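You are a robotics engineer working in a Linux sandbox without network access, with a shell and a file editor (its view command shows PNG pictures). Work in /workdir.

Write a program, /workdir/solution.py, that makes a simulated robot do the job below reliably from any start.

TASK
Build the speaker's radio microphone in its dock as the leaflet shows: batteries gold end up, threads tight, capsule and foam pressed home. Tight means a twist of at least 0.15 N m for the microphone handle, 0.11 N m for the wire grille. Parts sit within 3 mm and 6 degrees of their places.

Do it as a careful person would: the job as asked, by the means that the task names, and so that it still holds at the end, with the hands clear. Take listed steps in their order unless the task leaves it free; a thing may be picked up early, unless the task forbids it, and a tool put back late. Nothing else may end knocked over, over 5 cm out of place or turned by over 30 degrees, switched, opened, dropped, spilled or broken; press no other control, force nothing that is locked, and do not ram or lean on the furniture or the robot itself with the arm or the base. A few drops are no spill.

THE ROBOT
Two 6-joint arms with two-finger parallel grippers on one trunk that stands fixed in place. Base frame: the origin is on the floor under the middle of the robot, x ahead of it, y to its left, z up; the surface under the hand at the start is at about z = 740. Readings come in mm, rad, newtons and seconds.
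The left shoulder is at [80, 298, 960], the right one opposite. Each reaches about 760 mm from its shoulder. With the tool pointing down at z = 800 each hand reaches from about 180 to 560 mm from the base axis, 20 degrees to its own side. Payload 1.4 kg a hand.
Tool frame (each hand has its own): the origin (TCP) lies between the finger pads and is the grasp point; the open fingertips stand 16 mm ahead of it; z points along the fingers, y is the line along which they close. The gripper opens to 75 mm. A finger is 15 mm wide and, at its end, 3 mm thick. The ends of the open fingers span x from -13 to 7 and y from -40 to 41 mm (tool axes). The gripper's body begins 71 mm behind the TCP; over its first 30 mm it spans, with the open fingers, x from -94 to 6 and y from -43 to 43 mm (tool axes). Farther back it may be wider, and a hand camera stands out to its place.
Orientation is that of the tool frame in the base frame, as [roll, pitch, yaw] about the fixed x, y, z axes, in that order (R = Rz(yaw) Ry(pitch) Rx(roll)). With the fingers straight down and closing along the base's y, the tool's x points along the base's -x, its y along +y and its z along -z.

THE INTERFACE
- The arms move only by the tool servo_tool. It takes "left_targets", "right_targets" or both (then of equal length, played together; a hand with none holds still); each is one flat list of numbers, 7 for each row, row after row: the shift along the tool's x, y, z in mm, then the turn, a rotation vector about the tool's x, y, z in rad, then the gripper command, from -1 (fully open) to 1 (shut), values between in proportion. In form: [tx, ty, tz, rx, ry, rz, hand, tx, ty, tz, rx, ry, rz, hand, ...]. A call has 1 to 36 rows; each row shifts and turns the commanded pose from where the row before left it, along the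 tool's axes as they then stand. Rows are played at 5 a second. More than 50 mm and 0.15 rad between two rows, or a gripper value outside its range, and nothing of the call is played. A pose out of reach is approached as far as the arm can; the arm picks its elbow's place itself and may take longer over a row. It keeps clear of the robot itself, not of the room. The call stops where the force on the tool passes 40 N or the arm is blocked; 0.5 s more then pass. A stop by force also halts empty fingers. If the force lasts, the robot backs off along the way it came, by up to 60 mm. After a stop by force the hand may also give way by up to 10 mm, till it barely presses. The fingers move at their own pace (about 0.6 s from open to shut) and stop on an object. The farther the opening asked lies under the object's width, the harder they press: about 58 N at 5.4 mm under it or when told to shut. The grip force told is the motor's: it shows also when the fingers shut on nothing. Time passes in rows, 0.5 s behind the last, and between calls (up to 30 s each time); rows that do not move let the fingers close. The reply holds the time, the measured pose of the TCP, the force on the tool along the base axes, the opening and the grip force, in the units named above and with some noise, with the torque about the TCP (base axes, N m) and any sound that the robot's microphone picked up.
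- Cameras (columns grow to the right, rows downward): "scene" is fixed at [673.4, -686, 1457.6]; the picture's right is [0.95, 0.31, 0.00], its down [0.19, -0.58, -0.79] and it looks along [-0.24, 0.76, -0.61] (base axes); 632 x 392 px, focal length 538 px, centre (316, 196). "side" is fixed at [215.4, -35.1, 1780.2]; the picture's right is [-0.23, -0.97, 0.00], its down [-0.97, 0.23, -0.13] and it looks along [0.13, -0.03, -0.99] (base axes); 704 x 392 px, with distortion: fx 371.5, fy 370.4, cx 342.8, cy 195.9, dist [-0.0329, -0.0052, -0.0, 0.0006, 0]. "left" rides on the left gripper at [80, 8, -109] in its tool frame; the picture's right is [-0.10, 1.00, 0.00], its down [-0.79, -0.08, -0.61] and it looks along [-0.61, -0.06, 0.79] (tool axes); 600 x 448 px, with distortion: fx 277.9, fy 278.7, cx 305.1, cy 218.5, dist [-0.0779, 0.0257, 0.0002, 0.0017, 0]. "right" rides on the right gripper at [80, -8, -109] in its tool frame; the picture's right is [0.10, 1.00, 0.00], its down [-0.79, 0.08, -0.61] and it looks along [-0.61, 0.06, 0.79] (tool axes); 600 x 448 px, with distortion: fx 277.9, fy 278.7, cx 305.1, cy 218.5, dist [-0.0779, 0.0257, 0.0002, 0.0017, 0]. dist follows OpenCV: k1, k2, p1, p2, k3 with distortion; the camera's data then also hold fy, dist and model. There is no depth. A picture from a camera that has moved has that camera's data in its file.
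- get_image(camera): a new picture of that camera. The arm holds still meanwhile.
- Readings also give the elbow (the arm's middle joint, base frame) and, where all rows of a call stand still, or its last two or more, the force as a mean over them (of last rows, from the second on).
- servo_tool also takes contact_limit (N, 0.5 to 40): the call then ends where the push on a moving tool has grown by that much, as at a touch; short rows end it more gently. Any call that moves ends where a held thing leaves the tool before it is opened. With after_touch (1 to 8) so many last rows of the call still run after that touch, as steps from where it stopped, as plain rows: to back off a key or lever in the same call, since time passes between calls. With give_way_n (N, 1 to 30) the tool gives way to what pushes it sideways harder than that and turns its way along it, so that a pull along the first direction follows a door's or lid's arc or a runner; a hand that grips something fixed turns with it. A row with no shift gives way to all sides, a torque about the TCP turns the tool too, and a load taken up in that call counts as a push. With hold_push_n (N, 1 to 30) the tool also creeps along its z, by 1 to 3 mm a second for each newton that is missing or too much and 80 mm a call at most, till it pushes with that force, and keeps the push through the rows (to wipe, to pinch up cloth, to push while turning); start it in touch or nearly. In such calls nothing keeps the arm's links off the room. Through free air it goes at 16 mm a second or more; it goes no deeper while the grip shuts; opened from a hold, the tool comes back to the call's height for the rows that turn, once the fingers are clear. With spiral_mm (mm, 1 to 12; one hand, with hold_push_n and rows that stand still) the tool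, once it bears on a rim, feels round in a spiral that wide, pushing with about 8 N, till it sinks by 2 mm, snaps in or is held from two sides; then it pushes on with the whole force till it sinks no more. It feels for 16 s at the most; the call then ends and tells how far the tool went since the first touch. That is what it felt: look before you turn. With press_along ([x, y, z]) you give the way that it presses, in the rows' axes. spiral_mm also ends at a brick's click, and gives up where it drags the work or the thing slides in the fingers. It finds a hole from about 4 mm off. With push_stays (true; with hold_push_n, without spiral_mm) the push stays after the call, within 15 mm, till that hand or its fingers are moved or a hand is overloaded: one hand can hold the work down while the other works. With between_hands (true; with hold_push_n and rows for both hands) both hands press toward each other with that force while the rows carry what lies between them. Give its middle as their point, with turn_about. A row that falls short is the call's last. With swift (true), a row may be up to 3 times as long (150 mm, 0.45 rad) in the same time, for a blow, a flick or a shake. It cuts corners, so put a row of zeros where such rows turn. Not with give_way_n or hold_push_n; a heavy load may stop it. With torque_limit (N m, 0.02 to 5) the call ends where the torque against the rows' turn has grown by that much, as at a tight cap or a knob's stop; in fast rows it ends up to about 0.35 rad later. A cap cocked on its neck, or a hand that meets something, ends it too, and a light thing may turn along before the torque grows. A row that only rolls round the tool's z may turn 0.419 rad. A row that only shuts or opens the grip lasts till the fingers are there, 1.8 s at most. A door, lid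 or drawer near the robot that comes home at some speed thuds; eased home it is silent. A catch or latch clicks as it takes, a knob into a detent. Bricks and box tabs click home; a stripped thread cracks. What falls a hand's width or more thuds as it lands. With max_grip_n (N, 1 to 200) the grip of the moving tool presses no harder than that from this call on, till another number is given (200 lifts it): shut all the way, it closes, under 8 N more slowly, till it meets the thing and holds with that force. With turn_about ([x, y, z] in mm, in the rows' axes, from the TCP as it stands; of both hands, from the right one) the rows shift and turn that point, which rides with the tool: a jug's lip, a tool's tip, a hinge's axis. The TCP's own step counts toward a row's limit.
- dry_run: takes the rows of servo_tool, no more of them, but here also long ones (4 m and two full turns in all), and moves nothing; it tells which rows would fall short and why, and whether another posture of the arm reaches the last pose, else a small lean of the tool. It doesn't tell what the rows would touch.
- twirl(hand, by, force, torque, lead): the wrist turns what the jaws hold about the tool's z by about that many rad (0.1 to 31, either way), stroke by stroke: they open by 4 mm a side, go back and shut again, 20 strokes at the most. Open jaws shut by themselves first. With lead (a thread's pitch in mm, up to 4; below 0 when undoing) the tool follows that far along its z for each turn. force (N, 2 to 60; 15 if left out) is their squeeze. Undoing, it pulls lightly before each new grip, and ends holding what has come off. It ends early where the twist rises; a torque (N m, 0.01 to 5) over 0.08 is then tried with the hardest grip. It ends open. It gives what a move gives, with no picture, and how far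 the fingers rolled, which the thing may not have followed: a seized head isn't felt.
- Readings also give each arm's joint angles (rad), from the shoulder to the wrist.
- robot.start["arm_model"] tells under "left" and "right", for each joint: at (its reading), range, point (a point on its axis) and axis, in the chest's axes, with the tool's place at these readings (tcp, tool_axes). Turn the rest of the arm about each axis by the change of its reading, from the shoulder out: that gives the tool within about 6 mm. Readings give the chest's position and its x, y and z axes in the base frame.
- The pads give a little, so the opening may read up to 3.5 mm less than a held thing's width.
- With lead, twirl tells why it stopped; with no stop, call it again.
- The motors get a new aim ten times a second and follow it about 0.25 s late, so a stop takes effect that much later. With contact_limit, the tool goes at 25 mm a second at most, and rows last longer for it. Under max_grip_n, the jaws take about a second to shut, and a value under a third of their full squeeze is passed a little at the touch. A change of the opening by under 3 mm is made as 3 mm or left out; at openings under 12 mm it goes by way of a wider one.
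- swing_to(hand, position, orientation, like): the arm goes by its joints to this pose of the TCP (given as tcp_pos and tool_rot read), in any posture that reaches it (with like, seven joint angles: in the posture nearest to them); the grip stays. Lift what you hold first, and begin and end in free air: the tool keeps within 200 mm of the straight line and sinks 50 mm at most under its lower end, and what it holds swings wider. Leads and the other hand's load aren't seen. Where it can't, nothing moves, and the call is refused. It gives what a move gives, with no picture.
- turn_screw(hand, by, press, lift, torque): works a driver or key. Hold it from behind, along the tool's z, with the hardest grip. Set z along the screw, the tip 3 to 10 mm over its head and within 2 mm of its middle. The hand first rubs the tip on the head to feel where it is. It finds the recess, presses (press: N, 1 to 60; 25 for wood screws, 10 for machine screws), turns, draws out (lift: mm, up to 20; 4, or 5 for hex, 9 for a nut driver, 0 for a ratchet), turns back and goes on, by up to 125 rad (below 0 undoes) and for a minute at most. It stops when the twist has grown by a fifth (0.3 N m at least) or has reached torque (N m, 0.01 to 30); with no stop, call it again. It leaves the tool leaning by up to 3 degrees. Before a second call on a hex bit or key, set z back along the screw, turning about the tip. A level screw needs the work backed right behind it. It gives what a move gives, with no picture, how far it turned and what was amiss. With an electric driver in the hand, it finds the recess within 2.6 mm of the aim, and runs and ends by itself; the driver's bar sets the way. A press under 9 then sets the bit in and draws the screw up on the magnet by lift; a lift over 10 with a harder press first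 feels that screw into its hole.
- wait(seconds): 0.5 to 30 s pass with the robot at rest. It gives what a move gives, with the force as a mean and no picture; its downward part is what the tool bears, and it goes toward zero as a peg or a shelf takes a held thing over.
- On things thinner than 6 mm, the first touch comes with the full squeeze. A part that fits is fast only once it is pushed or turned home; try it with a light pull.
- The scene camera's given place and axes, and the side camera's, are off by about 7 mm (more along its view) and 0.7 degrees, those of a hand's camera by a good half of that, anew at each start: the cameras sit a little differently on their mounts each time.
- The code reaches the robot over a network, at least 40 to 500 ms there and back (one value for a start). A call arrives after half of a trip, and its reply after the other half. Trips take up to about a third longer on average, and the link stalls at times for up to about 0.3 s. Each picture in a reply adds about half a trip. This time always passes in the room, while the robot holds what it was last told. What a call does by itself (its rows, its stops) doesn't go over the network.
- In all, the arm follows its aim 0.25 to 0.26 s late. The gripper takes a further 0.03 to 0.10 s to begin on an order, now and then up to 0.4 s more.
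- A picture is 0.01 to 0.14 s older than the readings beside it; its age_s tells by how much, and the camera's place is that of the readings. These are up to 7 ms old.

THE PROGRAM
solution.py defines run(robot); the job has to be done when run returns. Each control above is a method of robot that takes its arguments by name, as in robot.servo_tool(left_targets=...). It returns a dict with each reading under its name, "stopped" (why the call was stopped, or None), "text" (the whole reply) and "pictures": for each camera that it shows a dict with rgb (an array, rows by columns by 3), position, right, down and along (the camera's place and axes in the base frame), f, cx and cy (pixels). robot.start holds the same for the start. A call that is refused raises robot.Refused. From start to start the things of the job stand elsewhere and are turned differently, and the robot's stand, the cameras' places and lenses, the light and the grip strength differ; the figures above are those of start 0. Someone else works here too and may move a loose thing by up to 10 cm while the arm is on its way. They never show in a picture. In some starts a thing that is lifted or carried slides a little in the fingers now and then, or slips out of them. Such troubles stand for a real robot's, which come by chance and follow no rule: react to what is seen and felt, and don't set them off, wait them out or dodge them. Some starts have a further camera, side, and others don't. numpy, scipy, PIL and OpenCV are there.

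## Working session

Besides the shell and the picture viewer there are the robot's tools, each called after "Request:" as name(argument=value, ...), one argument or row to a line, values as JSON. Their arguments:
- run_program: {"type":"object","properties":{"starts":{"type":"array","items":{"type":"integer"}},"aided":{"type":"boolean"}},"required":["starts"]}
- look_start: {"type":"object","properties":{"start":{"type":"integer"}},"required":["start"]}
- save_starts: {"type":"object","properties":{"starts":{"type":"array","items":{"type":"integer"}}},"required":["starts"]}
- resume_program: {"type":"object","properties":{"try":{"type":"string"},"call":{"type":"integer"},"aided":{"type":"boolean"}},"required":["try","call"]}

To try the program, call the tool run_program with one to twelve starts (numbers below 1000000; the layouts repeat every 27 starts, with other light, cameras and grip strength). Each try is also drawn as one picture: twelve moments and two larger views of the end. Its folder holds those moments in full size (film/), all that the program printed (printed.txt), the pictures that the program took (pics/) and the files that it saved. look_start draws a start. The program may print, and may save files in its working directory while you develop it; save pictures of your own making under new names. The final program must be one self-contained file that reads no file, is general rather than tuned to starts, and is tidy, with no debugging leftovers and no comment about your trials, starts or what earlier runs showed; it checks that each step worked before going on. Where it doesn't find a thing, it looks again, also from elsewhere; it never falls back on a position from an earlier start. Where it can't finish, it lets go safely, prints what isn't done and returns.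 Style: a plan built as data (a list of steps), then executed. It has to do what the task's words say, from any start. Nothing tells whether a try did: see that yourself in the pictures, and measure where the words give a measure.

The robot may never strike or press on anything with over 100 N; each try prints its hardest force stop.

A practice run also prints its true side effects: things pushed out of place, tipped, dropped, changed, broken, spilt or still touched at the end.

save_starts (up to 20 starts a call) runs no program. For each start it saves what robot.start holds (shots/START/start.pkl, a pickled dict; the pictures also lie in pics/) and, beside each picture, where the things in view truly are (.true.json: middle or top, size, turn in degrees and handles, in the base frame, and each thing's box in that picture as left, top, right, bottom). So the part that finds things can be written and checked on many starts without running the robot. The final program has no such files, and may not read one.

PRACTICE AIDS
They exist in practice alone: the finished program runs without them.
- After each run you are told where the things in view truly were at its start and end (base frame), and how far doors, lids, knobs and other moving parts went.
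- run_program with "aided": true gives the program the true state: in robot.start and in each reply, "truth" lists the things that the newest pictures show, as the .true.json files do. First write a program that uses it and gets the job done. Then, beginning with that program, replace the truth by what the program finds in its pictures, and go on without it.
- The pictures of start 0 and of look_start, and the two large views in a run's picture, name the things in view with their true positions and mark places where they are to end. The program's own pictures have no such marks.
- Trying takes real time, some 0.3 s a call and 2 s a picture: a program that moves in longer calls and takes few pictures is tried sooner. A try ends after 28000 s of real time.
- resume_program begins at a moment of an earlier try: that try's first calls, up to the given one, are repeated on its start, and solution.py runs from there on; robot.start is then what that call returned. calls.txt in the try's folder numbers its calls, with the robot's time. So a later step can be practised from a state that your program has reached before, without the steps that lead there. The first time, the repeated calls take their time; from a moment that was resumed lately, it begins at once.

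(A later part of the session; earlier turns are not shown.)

```bash
cd /workdir; cat src/a_geo.py src/b_chain.py src/c_shapes.py
```

```text
from collections import namedtuple

import cv2
import numpy as np
from scipy.spatial.transform import Rotation

TABLE = 740.0
X, Y, Z = np.eye(3)


# ---------------------------------------------------------------- frames

def rot(v):
    return Rotation.from_rotvec(v).as_matrix()


def rotvec(R):
    return Rotation.from_matrix(R).as_rotvec()


def frame(p=(0, 0, 0), R=np.eye(3)):
    p, R = np.asarray(p, float), np.asarray(R, float)
    T = np.zeros(np.broadcast_shapes(p.shape[:-1], R.shape[:-2]) + (4, 4))
    T[..., :3, :3], T[..., :3, 3], T[..., 3, 3] = R, p, 1
    return T


def turn(axis, angle, about=np.zeros(3)):
    R = rot(np.asarray(angle, float)[..., None] * axis)
    return frame(about - R @ about, R)


def inv(T):
    R = np.swapaxes(T[..., :3, :3], -1, -2)
    return frame(-(R @ T[..., :3, 3:])[..., 0], R)


def apply(T, P):
    P = np.asarray(P, float)
    if P.ndim == 1:
        return T[..., :3, :3] @ P + T[..., :3, 3]
    return P @ np.swapaxes(T[..., :3, :3], -1, -2) + T[..., None, :3, 3]


def norm(v):
    return np.linalg.norm(v, axis=-1)


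def unit(v):
    return v / (norm(v)[..., None] + 1e-12)


def step(d):
    """The frame that a shift and a rotation vector make."""
    return frame(d[:3], rot(d[3:]))


def unstep(T):
    return np.r_[T[:3, 3], rotvec(T[:3, :3])]


def adjoint(T):
    """Carries a small step from the axes of T into the axes that T is given in."""
    R = T[:3, :3]
    return np.block([[R, np.cross(T[:3, 3], R.T).T], [np.zeros((3, 3)), R]])


DOWN = turn(Y, np.pi)
# ---------------------------------------------------------------- arm kinematics

JOINTS = [0, 1, 3, 4, 5, 6]
LEAST_BEND = .52


class Chain:
    """One arm: a swivel, three parallel hinges and a two-axis wrist."""

    def __init__(self, model, chest):
        self.at = np.array(model['at'])[JOINTS]
        self.axes = unit(np.array(model['axis'])[JOINTS])
        self.points = np.array(model['point'])[JOINTS] + chest
        self.low, self.high = np.array(model['range'])[JOINTS].T
        self.low[2] = LEAST_BEND
        self.tool = frame(np.add(model['tcp'], chest), rot(rotvec(np.transpose(model['tool_axes']))))
        self.foot = self.points[0]
        self.wrist = self.points[4] + self.axes[4] * (self.axes[4] @ (self.points[5] - self.points[4]))
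        self.plane = frame(self.foot, np.c_[np.cross(self.axes[1], Z), self.axes[1], Z])

    def links(self, q):
        T, out = np.eye(4), []
        for i in range(6):
            T = T @ turn(self.axes[i], q[..., i] - self.at[i], self.points[i])
            out.append(T)
        return out

    def fk(self, q):
        return self.links(q)[-1] @ self.tool

    def twists(self, q):
        """Each joint's motion as a small step in base axes, one column a joint."""
        L = self.links(q)
        return np.array([adjoint(L[i]) @ np.r_[np.cross(self.points[i], self.axes[i]), self.axes[i]]
                         for i in range(6)]).T

    def weight(self, q):
        """A rough gravity torque on each joint, N m."""
        L, P = self.links(q), self.points
        masses = [(1, (P[1] + P[2]) / 2, 1.5), (2, (P[2] + P[3]) / 2, 1.), (3, P[4], .45), (4, P[5], .4),
                  (5, apply(self.tool, [-35, 0, -90]), .7)]
        tw = self.twists(q)
        torque = np.zeros(6)
        for link, centre, kg in masses:
            rise = (tw[:3] + np.cross(tw[3:].T, apply(L[link], centre)).T)[2]
            torque[:link + 1] -= kg * 9.81e-3 * rise[:link + 1]
        return torque

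    def ik(self, T):
        """Joint angles for tool poses, elbow up; not a number where the wrist is out of reach."""
        to_plane = inv(self.plane)
        W = apply(to_plane @ T, apply(inv(self.tool), self.wrist))
        swivel = np.arctan2(W[..., 1], W[..., 0])
        a = self.axes @ self.plane[:3, :3]
        rest = np.c_[a[4], np.cross(a[5], a[4]), a[5]]
        R = (turn(Z, -swivel) @ to_plane @ T @ inv(self.tool) @ self.plane)[..., :3, :3]
        lean = np.arcsin(np.clip(a[5, 1], -1, 1))
        z = R @ a[5]
        side = np.arcsin(np.clip(z[..., 1], -1, 1))
        pitch = (np.arctan2(z[..., 0], z[..., 2]) - np.arctan2(a[5, 0], a[5, 2]) + np.pi) % (2 * np.pi) - np.pi
        yaw = (side - lean) * np.sign(np.cross(a[4], a[5])[1])
        spin = rest.T @ (turn(a[4], -yaw) @ turn(Y, -pitch))[..., :3, :3] @ R @ rest
        roll = np.arctan2(spin[..., 1, 0], spin[..., 0, 0])
        shoulder, elbow, hinge, wrist = (complex(p[2], p[0]) for p in apply(to_plane, [*self.points[1:4], self.wrist]))
        goal = W[..., 2] + 1j * np.hypot(W[..., 0], W[..., 1]) - (wrist - hinge) * np.exp(1j * pitch) - shoulder
        upper, fore = elbow - shoulder, hinge - elbow
        with np.errstate(invalid='ignore'):
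            bend = np.arccos((abs(goal) ** 2 - abs(upper) ** 2 - abs(fore) ** 2) / (2 * abs(upper) * abs(fore)))
        bend = bend - np.angle(fore / upper)
        lift = np.angle(goal * np.conj(upper + fore * np.exp(1j * bend)))
        q = self.at + np.stack([swivel * a[0, 2], lift, bend, pitch - lift - bend, yaw, roll], -1)
        middle = (self.low + self.high) / 2
        return (q - middle + np.pi) % (2 * np.pi) - np.pi + middle

    def room(self, q):
        """How far the joints are from their nearest stop, rad."""
        return np.nan_to_num(np.minimum(q - self.low, self.high - q).min(-1), nan=-1.)
# ---------------------------------------------------------------- shapes

OTHER, WOOD, GREY, YELLOW, GREEN, BROWN = range(6)


class Convex:
    """A convex solid spanned by a stack of polygons. Each edge keeps the normals of its two faces."""

    def __init__(self, rings, hollow=False):
        V = np.array(rings, float)
        W = np.roll(V, -1, 1)
        n = V.shape[1]
        side = unit(np.cross(W[1:] - V[:-1], V[1:] - W[:-1]))
        self.normals = np.vstack([side.reshape(-1, 3), -Z, Z])
        self.offsets = (self.normals * np.vstack([V[:-1].reshape(-1, 3), V[0, 0], V[-1, 0]])).sum(1)
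        self.points = V.reshape(-1, 3)
        wall = -side if hollow else side
        faces = np.concatenate([np.tile(-Z, (1, n, 1)), wall, np.tile(Z, (1, n, 1))])
        groups = [(V, W, faces[:-1], faces[1:]), (V[:-1], V[1:], wall, np.roll(wall, 1, 1))]
        self.edges = np.concatenate([np.stack(g, 2).reshape(-1, 4, 3) for g in groups])
        low, high = self.points.min(0), self.points.max(0)
        self.middle, self.half, self.round = (low + high) / 2, (high - low) / 2, n > 4

    def span(self, eye, rays, margin):
        """The stretch of each ray that lies inside."""
        a, b = self.offsets + margin - self.normals @ eye, rays @ self.normals.T
        t = a / np.where(np.abs(b) < 1e-9, 1e-9, b)
        return np.maximum(np.where(b < 0, t, 0).max(1), 0), np.minimum(np.where(b >= 0, t, 1).min(1), 1)

    def gap(self, P):
        """Distance to the enclosing cylinder or box."""
        d = np.abs(P - self.middle)
        if self.round:
            out = np.hypot(d[..., 0], d[..., 1]) - self.half[0]
        else:
            out = np.maximum(d[..., 0] - self.half[0], d[..., 1] - self.half[1])
        up = d[..., 2] - self.half[2]
        return np.hypot(np.maximum(out, 0), np.maximum(up, 0)) + np.minimum(np.maximum(out, up), 0)


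def lathe(profile, n=40, x=0., hollow=False):
    a = (np.arange(n) + .5) * 2 * np.pi / n
    grow = 1 + (np.pi / n) ** 2 / 3 * (n > 6)
    return Convex([np.c_[x + grow * r * np.cos(a), grow * r * np.sin(a), np.full(n, z)] for r, z in profile], hollow)


def tube(r, z0, z1):
    return lathe([(r, z0), (r, z1)])


def bore(r, z0, z1, x=0.):
    return lathe([(r, z0), (r, z1)], 32, x, True)


def loft(levels, hollow=False):
    return Convex([[(x0, y0, z), (x1, y0, z), (x1, y1, z), (x0, y1, z)] for x0, x1, y0, y1, z in levels], hollow)


def block(w, d, z0, z1, x=0., hollow=False):
    return loft([(x - w / 2, x + w / 2, -d / 2, d / 2, z) for z in (z0, z1)], hollow)


def dome(r, z0, height):
    return [(max(r * np.cos(a), .3), z0 + height * np.sin(a)) for a in np.linspace(0, np.pi / 2, 9)]


def stripe(r, z):
    """A change of colour round a wall."""
    edges = tube(r, z, z + 1).edges[:40].copy()
    edges[:, 2] = edges[:, 3]
    edges[:, 3] *= .5
    return edges


class Shape:
    """Solids less holes, upright on the origin. It looks the same `folds` times in a turn; 0 is round.

    `unseen` solids show no dependable edges, and `vague` is the share by which its size may mislead.
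    `paint` lists its colours from the foot up, each with the height at which it begins.
    """

    def __init__(self, solids, holes=(), lines=(), folds=0, unseen=(), vague=.006, paint=((0, GREY),)):
        self.edges = np.concatenate([c.edges for c in (*solids, *holes)] + list(lines))
        solids = [*solids, *unseen]
        self.solids, self.holes, self.folds, self.vague = solids, holes, folds, vague
        self.levels, self.colours = np.transpose(paint)
        self.sharp = (self.edges[:, 2] * self.edges[:, 3]).sum(1) < .8
        self.points = np.vstack([c.points for c in solids])
        self.middle = (self.points.min(0) + self.points.max(0)) / 2
        self.size = norm(self.points - self.middle).max()
        self.height, self.radius = self.points[:, 2].max(), norm(self.points[:, :2]).max()
        ring = turn(Z, np.arange(12) * np.pi / 6)[:, :3, 0]
        self.skin = np.vstack([c.middle + ring * c.half + t * c.half[2] * Z for c in solids
                               for t in np.linspace(-1, 1, int(c.half[2] / 12) + 2)])

    def gap(self, P):
        return np.min([c.gap(P) for c in self.solids], 0)

    def hides(self, eye, P, margin=-.05):
        rays, depth = P - eye, np.zeros(len(P))
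        gaps = [h.span(eye, rays, -margin) for h in self.holes]
        for solid in self.solids:
            a, b = solid.span(eye, rays, margin)
            depth += np.maximum(b - a, 0)
            for c, d in gaps:
                depth -= np.maximum(np.minimum(b, d) - np.maximum(a, c), 0)
        return depth * norm(rays) > .3

    def colour(self, eye, P):
        """The colour that the eye meets on its way to each point."""
        spans = [solid.span(eye, P - eye, 0) for solid in self.solids]
        t = np.min([np.where(a < b, a, 1) for a, b in spans], 0)
        return self.colours[np.searchsorted(self.levels[1:], eye[2] + t * (P - eye)[:, 2])]

    def outline(self, eye, spacing):
        """Points on the edges that the eye sees, the edges' directions, and which of them are contours."""
        A, B, n1, n2 = self.edges.transpose(1, 0, 2)
        f1, f2 = ((eye - A) * n1).sum(1) > 0, ((eye - A) * n2).sum(1) > 0
        shown = (f1 != f2) | (self.sharp & f1)
        A, D, contour = A[shown], (B - A)[shown], (f1 != f2)[shown]
        run = np.r_[0, np.cumsum(norm(np.cross(D, unit(A - eye))))]
        s = np.arange(spacing / 2, run[-1], spacing)
        k = np.searchsorted(run, s) - 1
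        P = A[k] + D[k] * ((s - run[k]) / (run[k + 1] - run[k]))[:, None]
        keep = ~self.hides(eye, P)
        return P[keep], unit(D[k[keep]]), contour[k[keep]]


def finger(side):
    levels = [(-94, 7, 3.6, 30, -71), (-64.96, 6.95, 3.64, 23.32, -50),
              (-28.37, 6.58, .69, 7.53, -11.31), (-5.74, 6.6, -.04, 2.76, 15.2)]
    levels = [(x0, x1, *sorted((side * y0, side * y1)), z) for x0, x1, y0, y1, z in levels]
    return Shape([loft(levels[i:i + 2]) for i in range(3)], folds=1)


SHAPES = {
    'dock': Shape([lathe([(55.9, 0), (55.9, 11.1), (55.4, 13.2), (34, 17.7)], 56), lathe([(34, 17.7), (29.8, 29.7)])],
                  [block(24.3, 16.4, 8, 29.7, hollow=True)], folds=2),
    'barrel': Shape([block(23.2, 15.3, 0, 21.6), tube(18, 21.6, 66.6), tube(16.63, 66.6, 76.8)],
                    [bore(7.04, 40, 76.8, x) for x in (-7.98, 7.98)], folds=2),
    'battery': Shape([tube(6.71, 0, 48.6), tube(2.6, 48.6, 50)], lines=[stripe(6.71, 34.6)], vague=.02,
                     paint=[(0, OTHER), (.1, GREEN), (34.6, YELLOW), (48.4, OTHER)]),
    'handle': Shape([lathe([(18.45, 0), (19.05, 78.1)]), tube(15.05, 78.1, 104.6)],
                    [bore(5.9, 95, 104.6), bore(17.2, 0, 40)], vague=.01),
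    'six-sided ring': Shape([lathe([(25.43, 0), (25.43, 8.1)], 6)], [bore(15.87, 0, 8.1)], folds=6, vague=.03),
    'channel ring': Shape([tube(19.87, 0, 7.7)], [bore(16.02, 0, 7.7)], vague=.01, paint=[(0, GREEN)]),
    'capsule': Shape([tube(5.83, 0, 8.2), lathe([(11.24, 8.2), (11.24, 28.6), (10.1, 30.5)])], vague=.02,
                     paint=[(0, YELLOW), (29, OTHER)]),
    'grille': Shape([lathe(dome(23.7, 28.6, 23.3), 32)], lines=[stripe(23.4, 24.6)], vague=.04,
                    unseen=[tube(18.8, 0, 12.6), lathe([(18, 12.6), (21.7, 18.7), (23.2, 24.6), (23.6, 28.6)], 32)],
                    paint=[(0, OTHER), (33, GREY)]),
    'foam': Shape([lathe([(29, 0), *dome(29.47, 22.9, 25)], 32)], vague=.03, paint=[(0, YELLOW)]),
    'cell holder': Shape([block(150, 59.9, 0, 25.4)], folds=2, paint=[(0, BROWN)]),
    'capsule holder': Shape([block(43.7, 43.7, 0, 15.5)], [bore(6.6, 5, 15.5)], folds=4, paint=[(0, BROWN)]),
}
FINGERS = {side: finger(side) for side in (-1, 1)}
PALM = Shape([block(100, 86, -101, -71, -44), lathe([(30, -200), (30, -101)], 12, -44)], folds=1)
```

```bash
cd /workdir; cat src/d_picture.py src/e_belief.py
```

```text
# ---------------------------------------------------------------- pictures

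OPPONENT = np.array([[.4, .4, .4], [.85, -.85, 0], [.5, .5, -1]], np.float32)
WOOD_HUE = np.array([.22, .46])


def classify(rgb):
    """Each pixel's colour class, judged by log(red / green) and log(green / blue) against those of the table."""
    light = np.log(cv2.GaussianBlur(rgb.astype(np.float32), (0, 0), .8) + 8)
    hue, wood = light[..., :2] - light[..., 1:], WOOD_HUE
    for radius in (.25, .15, .1):
        near = hue[norm((hue - wood) * [1.5, 1]) < radius]
        wood = np.median(near, 0) if len(near) > 12000 else wood
    a, b = np.moveaxis(hue - wood, -1, 0)
    return np.select([(a < -.42) & (b > -.1), (b > .3) & (a > -.3), (b < -.27) & (b > -.8) & (np.abs(a + .2) < .17),
                      (a - .3 * b > .11) & (b > -.35), (a - .3 * b > -.1) & (b > -.22)],
                     [GREEN, YELLOW, GREY, BROWN, WOOD], OTHER).astype(np.uint8)


class Picture:
    def __init__(self, data):
        self.rgb = data['rgb']
        self.focal = np.array([data['f'], data.get('fy', data['f'])])
        self.centre = np.array([data['cx'], data['cy']]) - .5
        self.lens = np.array(data.get('dist', np.zeros(5)), float)
        self.size = np.array(self.rgb.shape[1::-1])
        self.tones = cv2.GaussianBlur(self.rgb.astype(np.float32) @ OPPONENT.T, (0, 0), .7)
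        self.classes, self.slants = classify(self.rgb), None

    def pixel(self, P):
        depth = np.maximum(P[..., 2], 1.)
        x, y = P[..., 0] / depth, P[..., 1] / depth
        k1, k2, p1, p2, k3 = self.lens
        r = np.minimum(x * x + y * y, 3.)
        d = 1 + r * (k1 + r * (k2 + r * k3))
        return self.centre + self.focal * np.stack([x * d + 2 * p1 * x * y + p2 * (r + 2 * x * x),
                                                    y * d + 2 * p2 * x * y + p1 * (r + 2 * y * y)], -1)

    def ray(self, uv):
        P = np.concatenate([(uv - self.centre) / self.focal, np.ones_like(uv[..., :1])], -1)
        for _ in range(6):
            P[..., :2] += (uv - self.pixel(P)) / self.focal
        return P

    def inside(self, uv, rim=3):
        return ((uv > rim) & (uv < self.size - 1 - rim)).all(-1)

    def flow(self, M, P):
        """How the pixels of a thing's points move with a small step of that thing: points by 2 by 6."""
        Q = apply(M, P)
        G = (self.pixel(Q[:, None] + .05 * M[:3, :3].T) - self.pixel(Q)[:, None]).transpose(0, 2, 1) / .05
        return np.concatenate([G, np.cross(P[:, None], G)], 2)

    @staticmethod
    def sample(image, uv):
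        uv = uv.astype(np.float32)
        return cv2.remap(image, uv[..., 0], uv[..., 1], cv2.INTER_LINEAR, borderMode=cv2.BORDER_REPLICATE)

    def class_at(self, uv):
        u, v = np.moveaxis(np.clip(np.round(uv), 0, self.size - 1).astype(int), -1, 0)
        return self.classes[v, u]

    def find_edges(self, uv, normals, reach):
        """Along each normal, the offset of the most telling colour step, and its strength."""
        s = np.arange(-reach - 1.5, reach + 1.51, .5)
        line = uv[:, None] + s[:, None] * normals[:, None]
        along = (normals[:, ::-1] * [1, -1])[:, None]
        profile = sum(self.sample(self.tones, line + k * along) for k in (-1, 0, 1)) / 3
        g = norm(profile[:, 2:] - profile[:, :-2])
        peak = (g[:, 1:-1] >= g[:, :-2]) & (g[:, 1:-1] > g[:, 2:])
        merit = np.sqrt(g[:, 1:-1]) * peak * np.exp(-.5 * (s[2:-2] / (.6 * reach)) ** 2)
        i, k = np.arange(len(uv)), merit.argmax(1) + 1
        a, b, c = g[i, k - 1], g[i, k], g[i, k + 1]
        return s[k + 1] + .25 * np.clip((a - c) / np.minimum(a - 2 * b + c, -1e-6), -1, 1), b * (merit.max(1) > 0)

    def match(self, uv, normals, reach):
        """How well an outline fits the picture's edges at each shift of up to `reach` pixels."""
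        if self.slants is None:
            gx, gy = (cv2.Sobel(self.tones, -1, *order, scale=.125) for order in ((1, 0), (0, 1)))
            xx, xy, yy = (gx * gx).sum(2), (gx * gy).sum(2), (gy * gy).sum(2)
            total = xx + yy + 1e-6
            shares = [(np.cos(a) ** 2 * xx + np.sin(2 * a) * xy + np.sin(a) ** 2 * yy) / total
                      for a in np.arange(12) * np.pi / 12]
            self.slants = np.array([cv2.GaussianBlur((share ** 4 * np.sqrt(total / (total + 36))).astype(np.float32),
                                                     (0, 0), .8) for share in shares])
        slant = np.round(np.arctan2(normals[:, 1], normals[:, 0]) * 12 / np.pi).astype(int) % 12
        s = np.arange(-reach, reach + 1)
        u, v = (np.clip(np.round(uv[:, [i]]).astype(int) + s, 0, self.size[i] - 1) for i in (0, 1))
        return self.slants[slant[:, None, None], v[:, :, None], u[:, None, :]].mean(0)
# ---------------------------------------------------------------- what is where

class Belief:
    """One Kalman filter over the arms' reading errors, the cameras' mounts and the poses of all things."""

    def __init__(self):
        self.cov, self.members = np.zeros((0, 0)), []

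    def enrol(self, member, count):
        self.cov = np.pad(self.cov, (0, count))
        self.members.append(member)
        return slice(len(self.cov) - count, len(self.cov))

    def snapshot(self):
        return self.cov.copy(), [dict(vars(member)) for member in self.members]

    def restore(self, snapshot):
        self.cov = snapshot[0].copy()
        for member, fields in zip(self.members, snapshot[1]):
            vars(member).update(fields)

    def relation(self, thing, other):
        """How a change of the state steps the thing, in its own axes, against the other."""
        J = thing.jacobian() - (other.jacobian() if other else 0)
        return adjoint(inv(thing.world())) @ J

    def doubt(self, thing, other):
        H = self.relation(thing, other)
        return H @ self.cov @ H.T

    def fuse(self, H, information, pull):
        PH = self.cov @ H.T
        gain = PH @ np.linalg.inv(np.eye(len(H)) + information @ H @ PH)
        self.cov = self.cov - gain @ information @ PH.T
        self.cov = (self.cov + self.cov.T) / 2
        for member in self.members:
            member.correct(gain @ pull)


class Thing:
    """A rigid thing with a pose on its parent: a hand, another thing, or None for the room."""

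    def __init__(self, belief, name, shape=None, pose=None, parent=None):
        self.belief, self.name, self.shape, self.pose, self.parent = belief, name, shape, pose, parent
        self.slot = belief.enrol(self, 6)
        self.seat, self.turned = None, 0.

    def world(self):
        return self.parent.world() @ self.pose if self.parent else self.pose

    def middle(self):
        return apply(self.world(), self.shape.middle)

    def jacobian(self):
        J = self.parent.jacobian() if self.parent else np.zeros((6, len(self.belief.cov)))
        J[:, self.slot] += adjoint(self.world())
        return J

    def correct(self, change):
        if self.pose is not None:
            self.pose = self.pose @ step(change[self.slot])

    def put(self, parent, pose, sigma, axes=None):
        self.parent, self.pose = parent, pose
        self.belief.cov[self.slot] = self.belief.cov[:, self.slot] = 0
        self.loosen(self.spread(sigma, axes))

    def spread(self, sigma, axes=None):
        """The covariance of shifts and turns about `axes`, a frame on the parent; by default the thing's own."""
        A = np.eye(6) if axes is None else adjoint(inv(self.pose) @ axes)
        return A * np.square(sigma) @ A.T

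    def loosen(self, spread):
        self.belief.cov[self.slot, self.slot] += spread

    def play(self):
        """How the thing may have shifted unnoticed: pushed over the table, or slid in the fingers."""
        if self.parent is None:
            return self.spread([3, 3, 0, 0, 0, .06], frame(self.middle()))
        if isinstance(self.parent, Thing):
            return self.spread([.3, .3, .5, .005, .005, .1])
        return self.spread([2.5, 0, 2.5, .01, .08, .02], frame())

    def lay(self, pose, spread, twist):
        """Takes the thing to rest on the table near that pose."""
        self.put(None, pose, [spread, spread, .2, .003, .003, twist], frame(apply(pose, self.shape.middle)))
        self.loosen(self.spread([0, 0, 0, 0, 0, .3 * (abs(pose[2, 2]) < .5)]))


Outline = namedtuple('Outline', 'points pixels normals flow contour share')
Fit = namedtuple('Fit', 'step information pull score share count')


class View:
    """A picture from a hand's camera, laid over the belief."""

    def __init__(self, picture, camera, bodies):
        self.picture, self.camera, self.bodies, self.belief = picture, camera, bodies, camera.belief
        self.reading, self.seen = camera.parent.reading, {}

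    def placed(self, thing):
        return inv(self.camera.world()) @ thing.world()

    def blockers(self, shape, M, own=None):
        """The other bodies that may stand in the line of sight to a shape."""
        to_camera, middle, found = inv(self.camera.world()), apply(M, shape.middle), []
        for body in self.bodies:
            if body is not own and body.pose is not None:
                B = to_camera @ body.world()
                c = apply(B, body.shape.middle)
                t = np.clip(c @ middle / (middle @ middle), 0, 1)
                if norm(c - t * middle) < body.shape.size + t * shape.size + 10:
                    found.append((body.shape, inv(B)))
        return found

    def setting(self, thing):
        M = self.placed(thing)
        return thing.shape, M, self.blockers(thing.shape, M, thing)

    def hidden(self, P, blockers):
        out = np.zeros(len(P), bool)
        for shape, M in blockers:
            out |= shape.hides(M[:3, 3], apply(M, P), 1.)
        return out

    def outline(self, shape, M, blockers, spacing=2.5):
        pic, middle = self.picture, apply(M, shape.middle)
        if middle[2] < 50 or not pic.inside(pic.pixel(middle), -shape.size * pic.focal[0] / middle[2]):
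            return None
        P, D, contour = shape.outline(inv(M)[:3, 3], spacing * middle[2] / pic.focal[0])
        if shape in FINGERS.values():
            keep = contour & (P[:, 2] > -38) & ((np.abs(D[:, 2]) > .1) | (P[:, 2] > 0))
            P, D, contour = P[keep], D[keep], contour[keep]
        uv = pic.pixel(apply(M, P))
        keep = pic.inside(uv) & ~self.hidden(apply(M, P), blockers)
        if keep.sum() < 8:
            return None
        P, D, uv = P[keep], D[keep], uv[keep]
        normals = unit(pic.pixel(apply(M, P + .1 * D)) - uv)[:, ::-1] * [-1, 1]
        flow = (pic.flow(M, P) * normals[:, :, None]).sum(1)
        flow[:, 5] *= shape.folds > 0
        return Outline(P, uv, normals, flow, contour[keep], keep.mean())

    def search(self, pixels, normals, doubt):
        """The likeliest shift of an outline whose place in the picture has that covariance."""
        reach = int(min(3.5 * np.sqrt(np.linalg.eigvalsh(doubt)[1]) + 2, 60))
        shifts = np.stack(np.meshgrid(*[np.arange(-reach, reach + 1)] * 2), -1)
        distance = (shifts @ np.linalg.inv(doubt + np.eye(2)) * shifts).sum(-1)
        score = self.picture.match(pixels, normals, reach) * (1 - np.minimum(distance, 100) / 100)
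        return shifts.reshape(-1, 2)[score.argmax()].astype(float), score.max()

    def align(self, things):
        """Turns a camera that is still poorly known till all outlines fit at once."""
        things = [t for t in things if t.pose is not None and self.outline(*self.setting(t), 8)]
        if len(things) < 2:
            return
        anchor = min(things, key=lambda t: np.trace(self.belief.doubt(t, self.camera)[3:5, 3:5]))
        M = self.placed(anchor)
        G = self.picture.flow(M, anchor.shape.middle[None])[0]
        doubt = G @ self.belief.doubt(anchor, self.camera) @ G.T
        if np.trace(doubt) < 2 * 4 ** 2:
            return
        best, best_score, settings = None, 0, [self.setting(t) for t in things]
        for roll in np.radians(np.arange(-8, 8.1, 2)):
            C = turn(Z, roll)
            for wide in (doubt, 9 * np.eye(2)):
                lines = [o for o in (self.outline(shape, C @ M, blockers, 7) for shape, M, blockers in settings) if o]
                if not lines:
                    break
                pixels = np.vstack([o.pixels for o in lines])
                shift, score = self.search(pixels, np.vstack([o.normals for o in lines]), wide)
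                a, b = unit(self.picture.ray(pixels.mean(0) + np.array([0 * shift, shift])))
                C = frame(R=rot(np.cross(a, b))) @ C
            if lines and score > best_score:
                best, best_score = C, score
        if best_score > .2:
            goals = [self.picture.pixel(apply(best @ self.placed(t), t.shape.middle)) for t in things]
            for thing, goal in zip(things, goals):
                self.pin(thing, goal, 6)

    def pin(self, thing, pixel, sigma):
        """Fuses where in the picture the middle of a thing is."""
        M, middle = self.placed(thing), thing.shape.middle
        H = self.picture.flow(M, middle[None])[0] @ self.belief.relation(thing, self.camera)
        self.belief.fuse(H, np.eye(2) / sigma ** 2, (pixel - self.picture.pixel(apply(M, middle))) / sigma ** 2)

    def colouring(self, shape, M, blockers, pixels):
        """The share of a shape's picture, within those outline pixels, that has the right colour."""
        uv = np.stack(np.meshgrid(*np.linspace(pixels.min(0), pixels.max(0), 18).T), -1).reshape(-1, 2)
        rays, depth, eye = self.picture.ray(uv), apply(M, shape.middle)[2], inv(M)[:3, 3]
        P = apply(inv(M), rays * (depth + 3 * shape.size))
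        wanted = shape.colour(eye, P)
        shown = shape.hides(eye, P, -.8) & ~self.hidden(rays * (depth - shape.size / 2), blockers) & (wanted != OTHER)
        return ((self.picture.class_at(uv) == wanted)[shown].sum() + 1) / (shown.sum() + 2)

    def fit(self, thing, play=0.):
        """Fits the thing's edges to the picture, from where the belief has it."""
        return self.fit_shape(*self.setting(thing), self.belief.doubt(thing, self.camera) + play)

    def fit_shape(self, shape, M, blockers, S):
        """Fits a shape that stands at M before the camera, give or take the covariance S."""
        line = self.outline(shape, M, blockers)
        if line is None:
            return None
        G = self.picture.flow(M, line.points.mean(0)[None])[0]
        doubt, d = G @ S @ G.T, np.zeros(6)
        if np.trace(doubt) > 2:
            d = S @ G.T @ np.linalg.solve(doubt + .1 * np.eye(2), self.search(line.pixels, line.normals, doubt)[0])
        unsure = np.sqrt((line.flow @ S * line.flow).sum(1).max())
        for reach in (5, 4, 3, 3, 2, 2)[0 if unsure > 2 else 3:]:
            line = self.outline(shape, M @ step(d), blockers)
            if line is None:
                return None
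            offset, strength = self.picture.find_edges(line.pixels, line.normals, reach)
            goal = offset + line.flow @ d
            for _ in range(3):
                miss = goal - line.flow @ d
                weight = 4 * strength ** 2 / (strength ** 2 + 25) / (1 + (miss / (.2 * reach)) ** 2)
                information, pull = line.flow.T * weight @ line.flow, line.flow.T @ (weight * goal)
                d = S @ np.linalg.solve(np.eye(6) + information @ S, pull)
        hits = (np.abs(goal - line.flow @ d) < .8) * strength ** 2 / (strength ** 2 + 16)
        colour = 1 if shape in FINGERS.values() else self.colouring(shape, M @ step(d), blockers, line.pixels)
        score = np.average(hits, weights=1. + 2 * line.contour) * min(colour / .65, 1)
        return Fit(d, information, pull, score, line.share, len(hits))

    def adopt(self, thing, fit):
        """Fuses a fit, allowing for the errors that all edges of a thing share."""
        M = self.placed(thing)
        middle = apply(M, thing.shape.middle)
        mm = .12 * norm(middle) / self.picture.focal[0]
        angle = mm / min(thing.shape.size, 1.5 * thing.shape.radius)
        sight = M[:3, :3].T @ unit(middle)
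        shared = np.diag([mm] * 3 + [angle] * 3) ** 2
        shared[:3, :3] += np.outer(sight, sight) * ((1.5 * angle + thing.shape.vague) * norm(middle)) ** 2
        A = adjoint(frame(thing.shape.middle))
        soften = np.linalg.inv(np.eye(6) + fit.information @ A @ shared @ A.T)
        self.belief.fuse(self.belief.relation(thing, self.camera), soften @ fit.information, soften @ fit.pull)

    def track(self, thing):
        """Fuses the thing's place in this picture if it is recognised, even if it has shifted a little."""
        fit = self.fit(thing)
        if fit and fit.score < .75:
            shifted = self.fit(thing, thing.play())
            if shifted and shifted.score > max(fit.score + .12, .5):
                thing.loosen(thing.play())
                fit = shifted
        if fit and fit.score > .45 and fit.count > 20:
            self.adopt(thing, fit)
        return fit
```

```bash
cd /workdir; cat src/f_arm.py src/g_cell.py
```

```text
# ---------------------------------------------------------------- an arm and its hand

MOUNTS = {'left': frame([80.2, 8., -109.4], rot([-.4963, -.5472, 1.6014])),
          'right': frame([80.2, -7.9, -108.4], rot([-.5334, -.4836, 1.4152]))}
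FULL_OPENING = 75.
WEIGHTS = {'dock': 3.2, 'handle': 1.}
DEAD_BAND = np.array([3, 13, 4, 2, 3.5, 4.5]) * 1e-3
STIFFNESS = np.array([80, 80, 80, 10, 10, 10])
OFFSET_DOUBT = np.array([12, 15, 15, 60, 25, 45]) * 1e-3
SAG, SAG_DOUBT = np.array([0, 1, 1, 8, 8, 0]) * 1e-3, np.array([0, 2, 3, 6, 6, 6]) * 1e-3
SLOP = np.array([1.8, 1, 1, 1.5, 1.5, 2]) * 1e-3
LEANS = frame(R=rot([size * axis for size in (0, .015, .03, .06, .1, .15, .22, .3)
                     for axis in (*turn(Z, np.arange(8) * np.pi / 4)[:, :3, 0], Z, -Z)]))


class Setback(Exception):
    """An attempt failed in a way that another attempt may mend."""


def hand_balls(opening):
    """Spheres that fill the hand, in tool axes: x, y, z, radius."""
    balls = [(x, y, -86, 16) for x in (-79, -56, -32, -9) for y in (-28, 0, 28)]
    balls += [(-44, 0, -120, 31), (-44, 0, -160, 34), (86, 0, -117, 24)] + [(x, 0, -120, 8) for x in (5, 25, 45)]
    for z, back, inner, r in ((13.7, -5.7, 0, 1.5), (7, -12, .2, 2.1), (-1, -19, .4, 2.7), (-11, -28, .7, 3.5),
                              (-22, -39, 1.5, 5), (-35, -51, 2.5, 7), (-50, -70, 3.6, 10), (-63, -94, 3.6, 13)):
        for x in np.linspace(back + r, 6.7 - r, 2 if z > 10 else 3 if z > -5 else 4):
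            balls += [(x, side * (opening / 2 + inner + r), z, r) for side in (-1, 1)]
    return np.array(balls, float)


class Arm:
    """Joint angles `q` here are the links' true angles; `reading` is what the motors tell."""

    def __init__(self, name, start, belief):
        self.name, self.belief, self.side = name, belief, 1 if name == 'left' else -1
        self.chain = Chain(start['arm_model'][name], start['chest position'])
        self.base = Thing(belief, 'base')
        self.base.put(None, frame(self.chain.foot), [12, 10, 6, .008, .012, .002])
        self.slot = belief.enrol(self, 18)
        belief.cov[self.slot, self.slot] = np.diag(np.r_[OFFSET_DOUBT, SAG_DOUBT, SLOP] ** 2)
        self.errors, self.usual_weight = np.r_[np.zeros(6), SAG, np.zeros(6)], self.chain.weight(self.chain.at)
        self.camera = Thing(belief, 'camera')
        self.camera.put(self, MOUNTS[name], [2.5, 2.5, 4.5, .005, .005, .005])
        self.fingers = {side: Thing(belief, 'finger', shape, frame(), self) for side, shape in FINGERS.items()}
        self.palm = Thing(belief, 'palm', PALM, frame(), self)
        self.reading, self.load, self.opening, self.camera_offsets = self.chain.at, None, FULL_OPENING, []
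        self.read(start)
        self.has_crept(start['pictures'][name])
        self.aim, self.lag, self.droop = self.reading, np.zeros(6), np.zeros(6)

    def read(self, reply):
        name = self.name
        self.width, self.force = reply[name + '_gripper_width'], np.array(reply[name + '_force'])
        self.twist = reply[name + '_ft_torque'][2]
        self.told = frame(reply[name + '_tcp_pos'], Rotation.from_euler('xyz', reply[name + '_tool_rot']).as_matrix())
        for side, thing in self.fingers.items():
            thing.pose = frame([0, side * self.width / 2, 0])
        joints, finer = np.array(reply[name + '_joint angles'])[JOINTS], self.chain.ik(self.told)
        self.moved_to(finer if np.abs(finer - joints).max() < .01 else joints)

    def has_crept(self, data):
        """Tells from the camera's place whether the arm has crept since the last reading."""
        axes = rot(rotvec(np.transpose([data['right'], data['down'], data['along']])))
        told = frame(data['position'], axes) @ inv(MOUNTS[self.name])
        self.camera_offsets.append((told - self.told)[:3, 3])
        told = frame(-np.median(self.camera_offsets, 0)) @ told
        return norm(unstep(inv(self.told) @ told) * [1, 1, 1, 150, 150, 150]) > 1.3

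    def moved_to(self, reading):
        """The slop in the joints is drawn anew, the more so the farther they went."""
        keep, slop = np.ones(len(self.belief.cov)), np.arange(self.slot.stop - 6, self.slot.stop)
        moved = np.abs(reading - self.reading).max()
        keep[slop] = np.exp(-moved / .4 - min(moved / .05, .15))
        self.errors = self.errors * keep[self.slot]
        self.belief.cov *= np.outer(keep, keep)
        self.belief.cov[slop, slop] += (1 - keep[slop] ** 2) * SLOP ** 2
        self.reading, self.weight = reading, self.chain.weight(reading) - self.usual_weight
        self.correct(np.zeros(len(keep)))

    def error(self, weight):
        return self.errors[:6] + self.errors[6:12] * weight + self.errors[12:]

    def correct(self, change):
        self.errors = self.errors + change[self.slot]
        self.q = self.reading + self.error(self.weight)
        self.stand = self.base.pose @ frame(-self.chain.foot)
        self.pose, self.twists = self.fk(self.q), adjoint(self.stand) @ self.chain.twists(self.q)

    def world(self):
        return self.pose

    def jacobian(self):
        J = self.base.jacobian()
        J[:, self.slot] = np.c_[self.twists, self.twists * self.weight, self.twists]
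        return J

    def fk(self, q):
        return self.stand @ self.chain.fk(q)

    def ik(self, T):
        return self.chain.ik(inv(self.stand) @ T)

    def room(self, q):
        return self.chain.room(q - self.errors[:6])

    def reach(self, T):
        """The joint angles for a tool pose, which is leant a little if it lies just out of reach."""
        q = self.ik(frame(T[:3, 3]) @ LEANS @ frame(R=T[:3, :3]))
        fine = self.room(q) > .005
        if not fine.any():
            raise Setback(f'the {self.name} hand does not reach')
        return q[fine.argmax()]

    def balls(self, q, opening):
        """Centres of the spheres that fill the hand and the links, and their radii."""
        chain, hand = self.chain, hand_balls(opening)
        L, P = [self.stand @ T for T in chain.links(q)], chain.points
        limbs = [(3, chain.wrist + 62 * chain.axes[4], 42), (3, P[3], 52)]
        limbs += [(2, P[2] + t * (P[3] - P[2]), 42) for t in (0, .25, .5, .75)]
        limbs += [(1, P[1] + t * (P[2] - P[1]), 42) for t in (-.15, .1, .35, .6)]
        centres = np.concatenate([apply(L[5] @ chain.tool, hand[:, :3]),
                                  np.stack([apply(L[k], c) for k, c, _ in limbs], -2)], -2)
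        return centres, np.r_[hand[:, 3], [r for _, _, r in limbs]]

    def strain(self, q, push):
        """How far the aims must lie off the joints to bear the load, or to press down with `push` N."""
        tool = self.chain.fk(q)
        point = apply(tool @ self.load.pose, self.load.shape.middle) if self.load else tool[:3, 3]
        force = (WEIGHTS.get(self.load.name, 0) - push if self.load else -push) * Z
        return self.chain.twists(q).T @ np.r_[force, np.cross(point, force)] / 1000 / STIFFNESS

    def aims(self, path, pace=1., push=0.):
        """The motors' aims, row by row, along a path of joint angles, with friction and droop allowed for."""
        out, at, lag = [], self.reading, self.lag
        for q in path:
            goal = q - self.error(self.chain.weight(q) - self.usual_weight)
            lag = np.where(np.abs(goal - at) > .0025, DEAD_BAND * np.sign(goal - at), lag)
            first, last = out[-1] if out else self.aim, goal + lag + self.droop + self.strain(goal, push)
            T = self.chain.fk(np.linspace(first, last, 9))
            shift = norm(np.diff(T[:, :3, 3], axis=0)).max() * 8
            angle = norm(rotvec((inv(T[:-1]) @ T[1:])[:, :3, :3])).max() * 8
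            out += list(np.linspace(first, last, int(max(shift / 40, angle / .135) / pace) + 2)[1:])
            at = goal
        return np.array(out), lag

    def rows(self, poses):
        grip = float(np.clip(1 - 2 * self.opening / FULL_OPENING, -1, 1))
        return [[*map(float, unstep(inv(a) @ b)), grip] for a, b in zip(poses, poses[1:])]
# ---------------------------------------------------------------- the robot at its table

PARTS = ['dock', 'barrel', 'battery', 'battery', 'handle', 'six-sided ring', 'channel ring', 'capsule', 'grille', 'foam']
FIXTURES = ['cell holder', 'capsule holder']
SHELF = block(250, 920, 790, 865, 45)


class Cell:
    """Moves the arms clear of what is known, and keeps the belief up to date from pictures."""

    def __init__(self, robot):
        self.robot, self.belief = robot, Belief()
        self.arms = [Arm(name, robot.start, self.belief) for name in ('left', 'right')]
        self.things = [Thing(self.belief, name, SHAPES[name]) for name in PARTS + FIXTURES]
        self.low, self.high = np.array([150., -450.]), np.array([480., 450.])
        self.reply, self.heard = robot.start, ''

    def other(self, arm):
        return self.arms[arm is self.arms[0]]

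    def call(self, control, **arguments):
        self.reply = getattr(self.robot, control)(**arguments)
        self.heard += str(self.reply.get('heard', ''))
        for arm in self.arms:
            arm.read(self.reply)
        return self.reply

    def play(self, arm, rows, **options):
        """Plays rows; tells why they stopped, or None."""
        for i in range(0, len(rows), 36):
            flat = [number for row in rows[i:i + 36] for number in row]
            stopped = self.call('servo_tool', **{arm.name + '_targets': flat}, **options)['stopped']
            if stopped:
                arm.aim = arm.reading
                return stopped
        return None

    def follow(self, arm, path, pace=1., free=True, push=0., **options):
        """Moves along joint angles. In free air, what the arm misses its goal by is learnt as droop."""
        aims, lag = arm.aims(path, pace, push)
        stopped = self.play(arm, arm.rows(arm.chain.fk(np.vstack([arm.aim, aims]))), **options)
        arm.lag = lag
        if not stopped:
            arm.aim = aims[-1]
            if free and arm.force[2] < 4:
                miss = path[-1] - arm.q
                arm.droop = np.clip(arm.droop + np.where(np.abs(miss) > .012, .9, .4) * miss, -.06, .06)
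        elif 'torque' not in stopped:
            raise Setback(f'the {arm.name} arm was stopped: {stopped}')
        return stopped

    def slide(self, arm, goal, pace=1., **options):
        """Moves the tool along a straight line."""
        start = arm.world()
        swing = rotvec(goal[:3, :3] @ start[:3, :3].T)
        t = np.linspace(0, 1, int(max(norm((goal - start)[:3, 3]) / 20, norm(swing) / .2)) + 2)[1:, None]
        poses = frame(start[:3, 3] + t * (goal - start)[:3, 3], rot(t * swing) @ start[:3, :3])
        return self.follow(arm, [arm.reach(T) for T in poses], pace, **options)

    def settle(self, arm, goal, within=1.5, tries=3):
        for _ in range(tries):
            if norm(unstep(inv(goal) @ arm.world()) * [1, 1, 1, 80, 80, 50]) > within:
                self.follow(arm, [arm.reach(goal)])

    def grip(self, arm, opening, **options):
        arm.opening = float(np.clip(opening, 0, FULL_OPENING))
        self.play(arm, arm.rows([frame()] * 2), **options)

    def clearance(self, arm, q, opening, ignore=(), load=None, alone=False):
        """The least gap, mm, between the arm in each posture and everything else; `load` is points in tool axes."""
        P, r = arm.balls(q, opening)
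        hand, own = slice(0, len(r) - 10), slice(len(r) - 4, len(r))
        gaps = [(norm(P[:, hand, None] - P[:, None, own]) - r[hand, None] - r[own]).min((1, 2))]
        if load is not None:
            P, r = np.concatenate([apply(arm.fk(q), load), P], 1), np.r_[np.zeros(len(load)), r]
        if not alone:
            other = self.other(arm)
            Q, s = other.balls(other.q, other.width)
            Q, s, big = Q[s > 9], s[s > 9], r > 9
            gaps.append((norm(P[:, big, None] - Q) - r[big, None] - s).min((1, 2)) - 25)
        x, y, height = P[..., 0], P[..., 1], P[..., 2] - TABLE
        beside = np.maximum(self.low[1] - y, y - self.high[1])
        field = np.min([(self.high[0] + 15 + .7 * height - x) * .8, np.maximum(60 - beside, height - 90)], 0)
        gaps += [(field - r).min(1), (SHELF.gap(P) - r)[:, :-4].min(1)]
        gaps.append((height - r * np.where(r > 4, 1.4, 1))[:, r > 0].min(1) * 2 + 6)
        for thing in self.things:
            if thing.pose is not None and thing not in ignore and thing is not arm.load:
                gaps.append((thing.shape.gap(apply(inv(thing.world()), P)) - r).min(1))
        return np.min(gaps, 0)

    def route(self, arm, goal):
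        """The shortest clear way by the joints to that posture, over up to two stops."""
        start, opening = arm.q, max(arm.width, arm.opening)
        load = apply(arm.load.pose, arm.load.shape.skin) if arm.load else None
        stops = []
        for q in (start, goal):
            T = arm.fk(q)
            inward = unit((arm.base.pose[:3, 3] - T[:3, 3]) * [1, 1, 0])
            stops += [arm.ik(frame(up * Z + back * inward) @ T)
                      for up, back in ((50, 0), (110, 0), (170, 0), (0, 70), (70, 70), (140, 140), (50, -60))]
            stops += [np.r_[q[0], *bends, np.pi / 2, q[5]] for bends in ((0, 1.7, 1.35), (.1, 1.25, 1.1), (.5, .85, .8))]
        stops = [q for q in stops if arm.room(q) > .02]
        ways = [[]] + [[a] for a in stops] + [[a, b] for a in stops for b in stops if a is not b]
        ways = [np.array([start, *way, goal]) for way in ways]
        ends = self.clearance(arm, np.array([start, goal]), opening, load=load)
        best, best_slack = None, -np.inf
        for way in sorted(ways, key=lambda w: norm(np.diff(w, axis=0) * [1, 1, 1, .6, .6, .3]).sum()):
            Q = np.vstack([np.linspace(a, b, int(np.abs((b - a) * [1, 1, 1, .6, .6, .4]).max() / .04) + 2)
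                           for a, b in zip(way, way[1:])])
            P = arm.fk(Q)[:, :3, 3]
            need = np.min([0 * P[:, 0] + 30, *(ends[i] - 3 + .2 * norm(P - P[i]) for i in (0, -1))], 0)
            slack = (self.clearance(arm, Q, opening, load=load) - need).min()
            if load is not None:
                slack = min(slack, (apply(arm.fk(Q), load)[..., 2].min(1) - TABLE - need + 10).min())
            if slack > best_slack:
                best, best_slack = way[1:], slack
            if slack >= 0:
                break
        if best_slack < -12:
            raise Setback(f'the {arm.name} arm has no clear way')
        return best

    def travel(self, arm, goal):
        self.follow(arm, self.route(arm, goal))

    def park(self, arm):
        goal = arm.ik(frame(arm.base.pose[:3, 3] * [1, 1, 0] + 1010 * Z) @ turn(Z, .9 * arm.side) @ frame(240 * X) @ DOWN)
        if np.abs(goal - arm.q).max() > .2:
            self.travel(arm, goal)

    def bodies(self):
        return self.things + [body for arm in self.arms for body in (arm.palm, *arm.fingers.values())]

    def look(self, arm):
        """Takes a picture and fuses all that is recognised in it."""
        for _ in range(4):
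            data = self.robot.get_image(camera=arm.name)['pictures'][arm.name]
            if not arm.has_crept(data):
                break
            self.call('wait', seconds=.5)
        view = View(Picture(data), arm.camera, self.bodies())
        if not arm.load:
            for thing in arm.fingers.values():
                fit = view.fit(thing)
                if fit and fit.score > .6:
                    view.adopt(thing, fit)
        view.align(self.things)
        known = [t for t in self.things if t.pose is not None]
        for thing in sorted(known, key=lambda t: -t.shape.size / norm(apply(view.placed(t), t.shape.middle))):
            fit = view.track(thing)
            if fit:
                view.seen[thing] = fit
        return view
```

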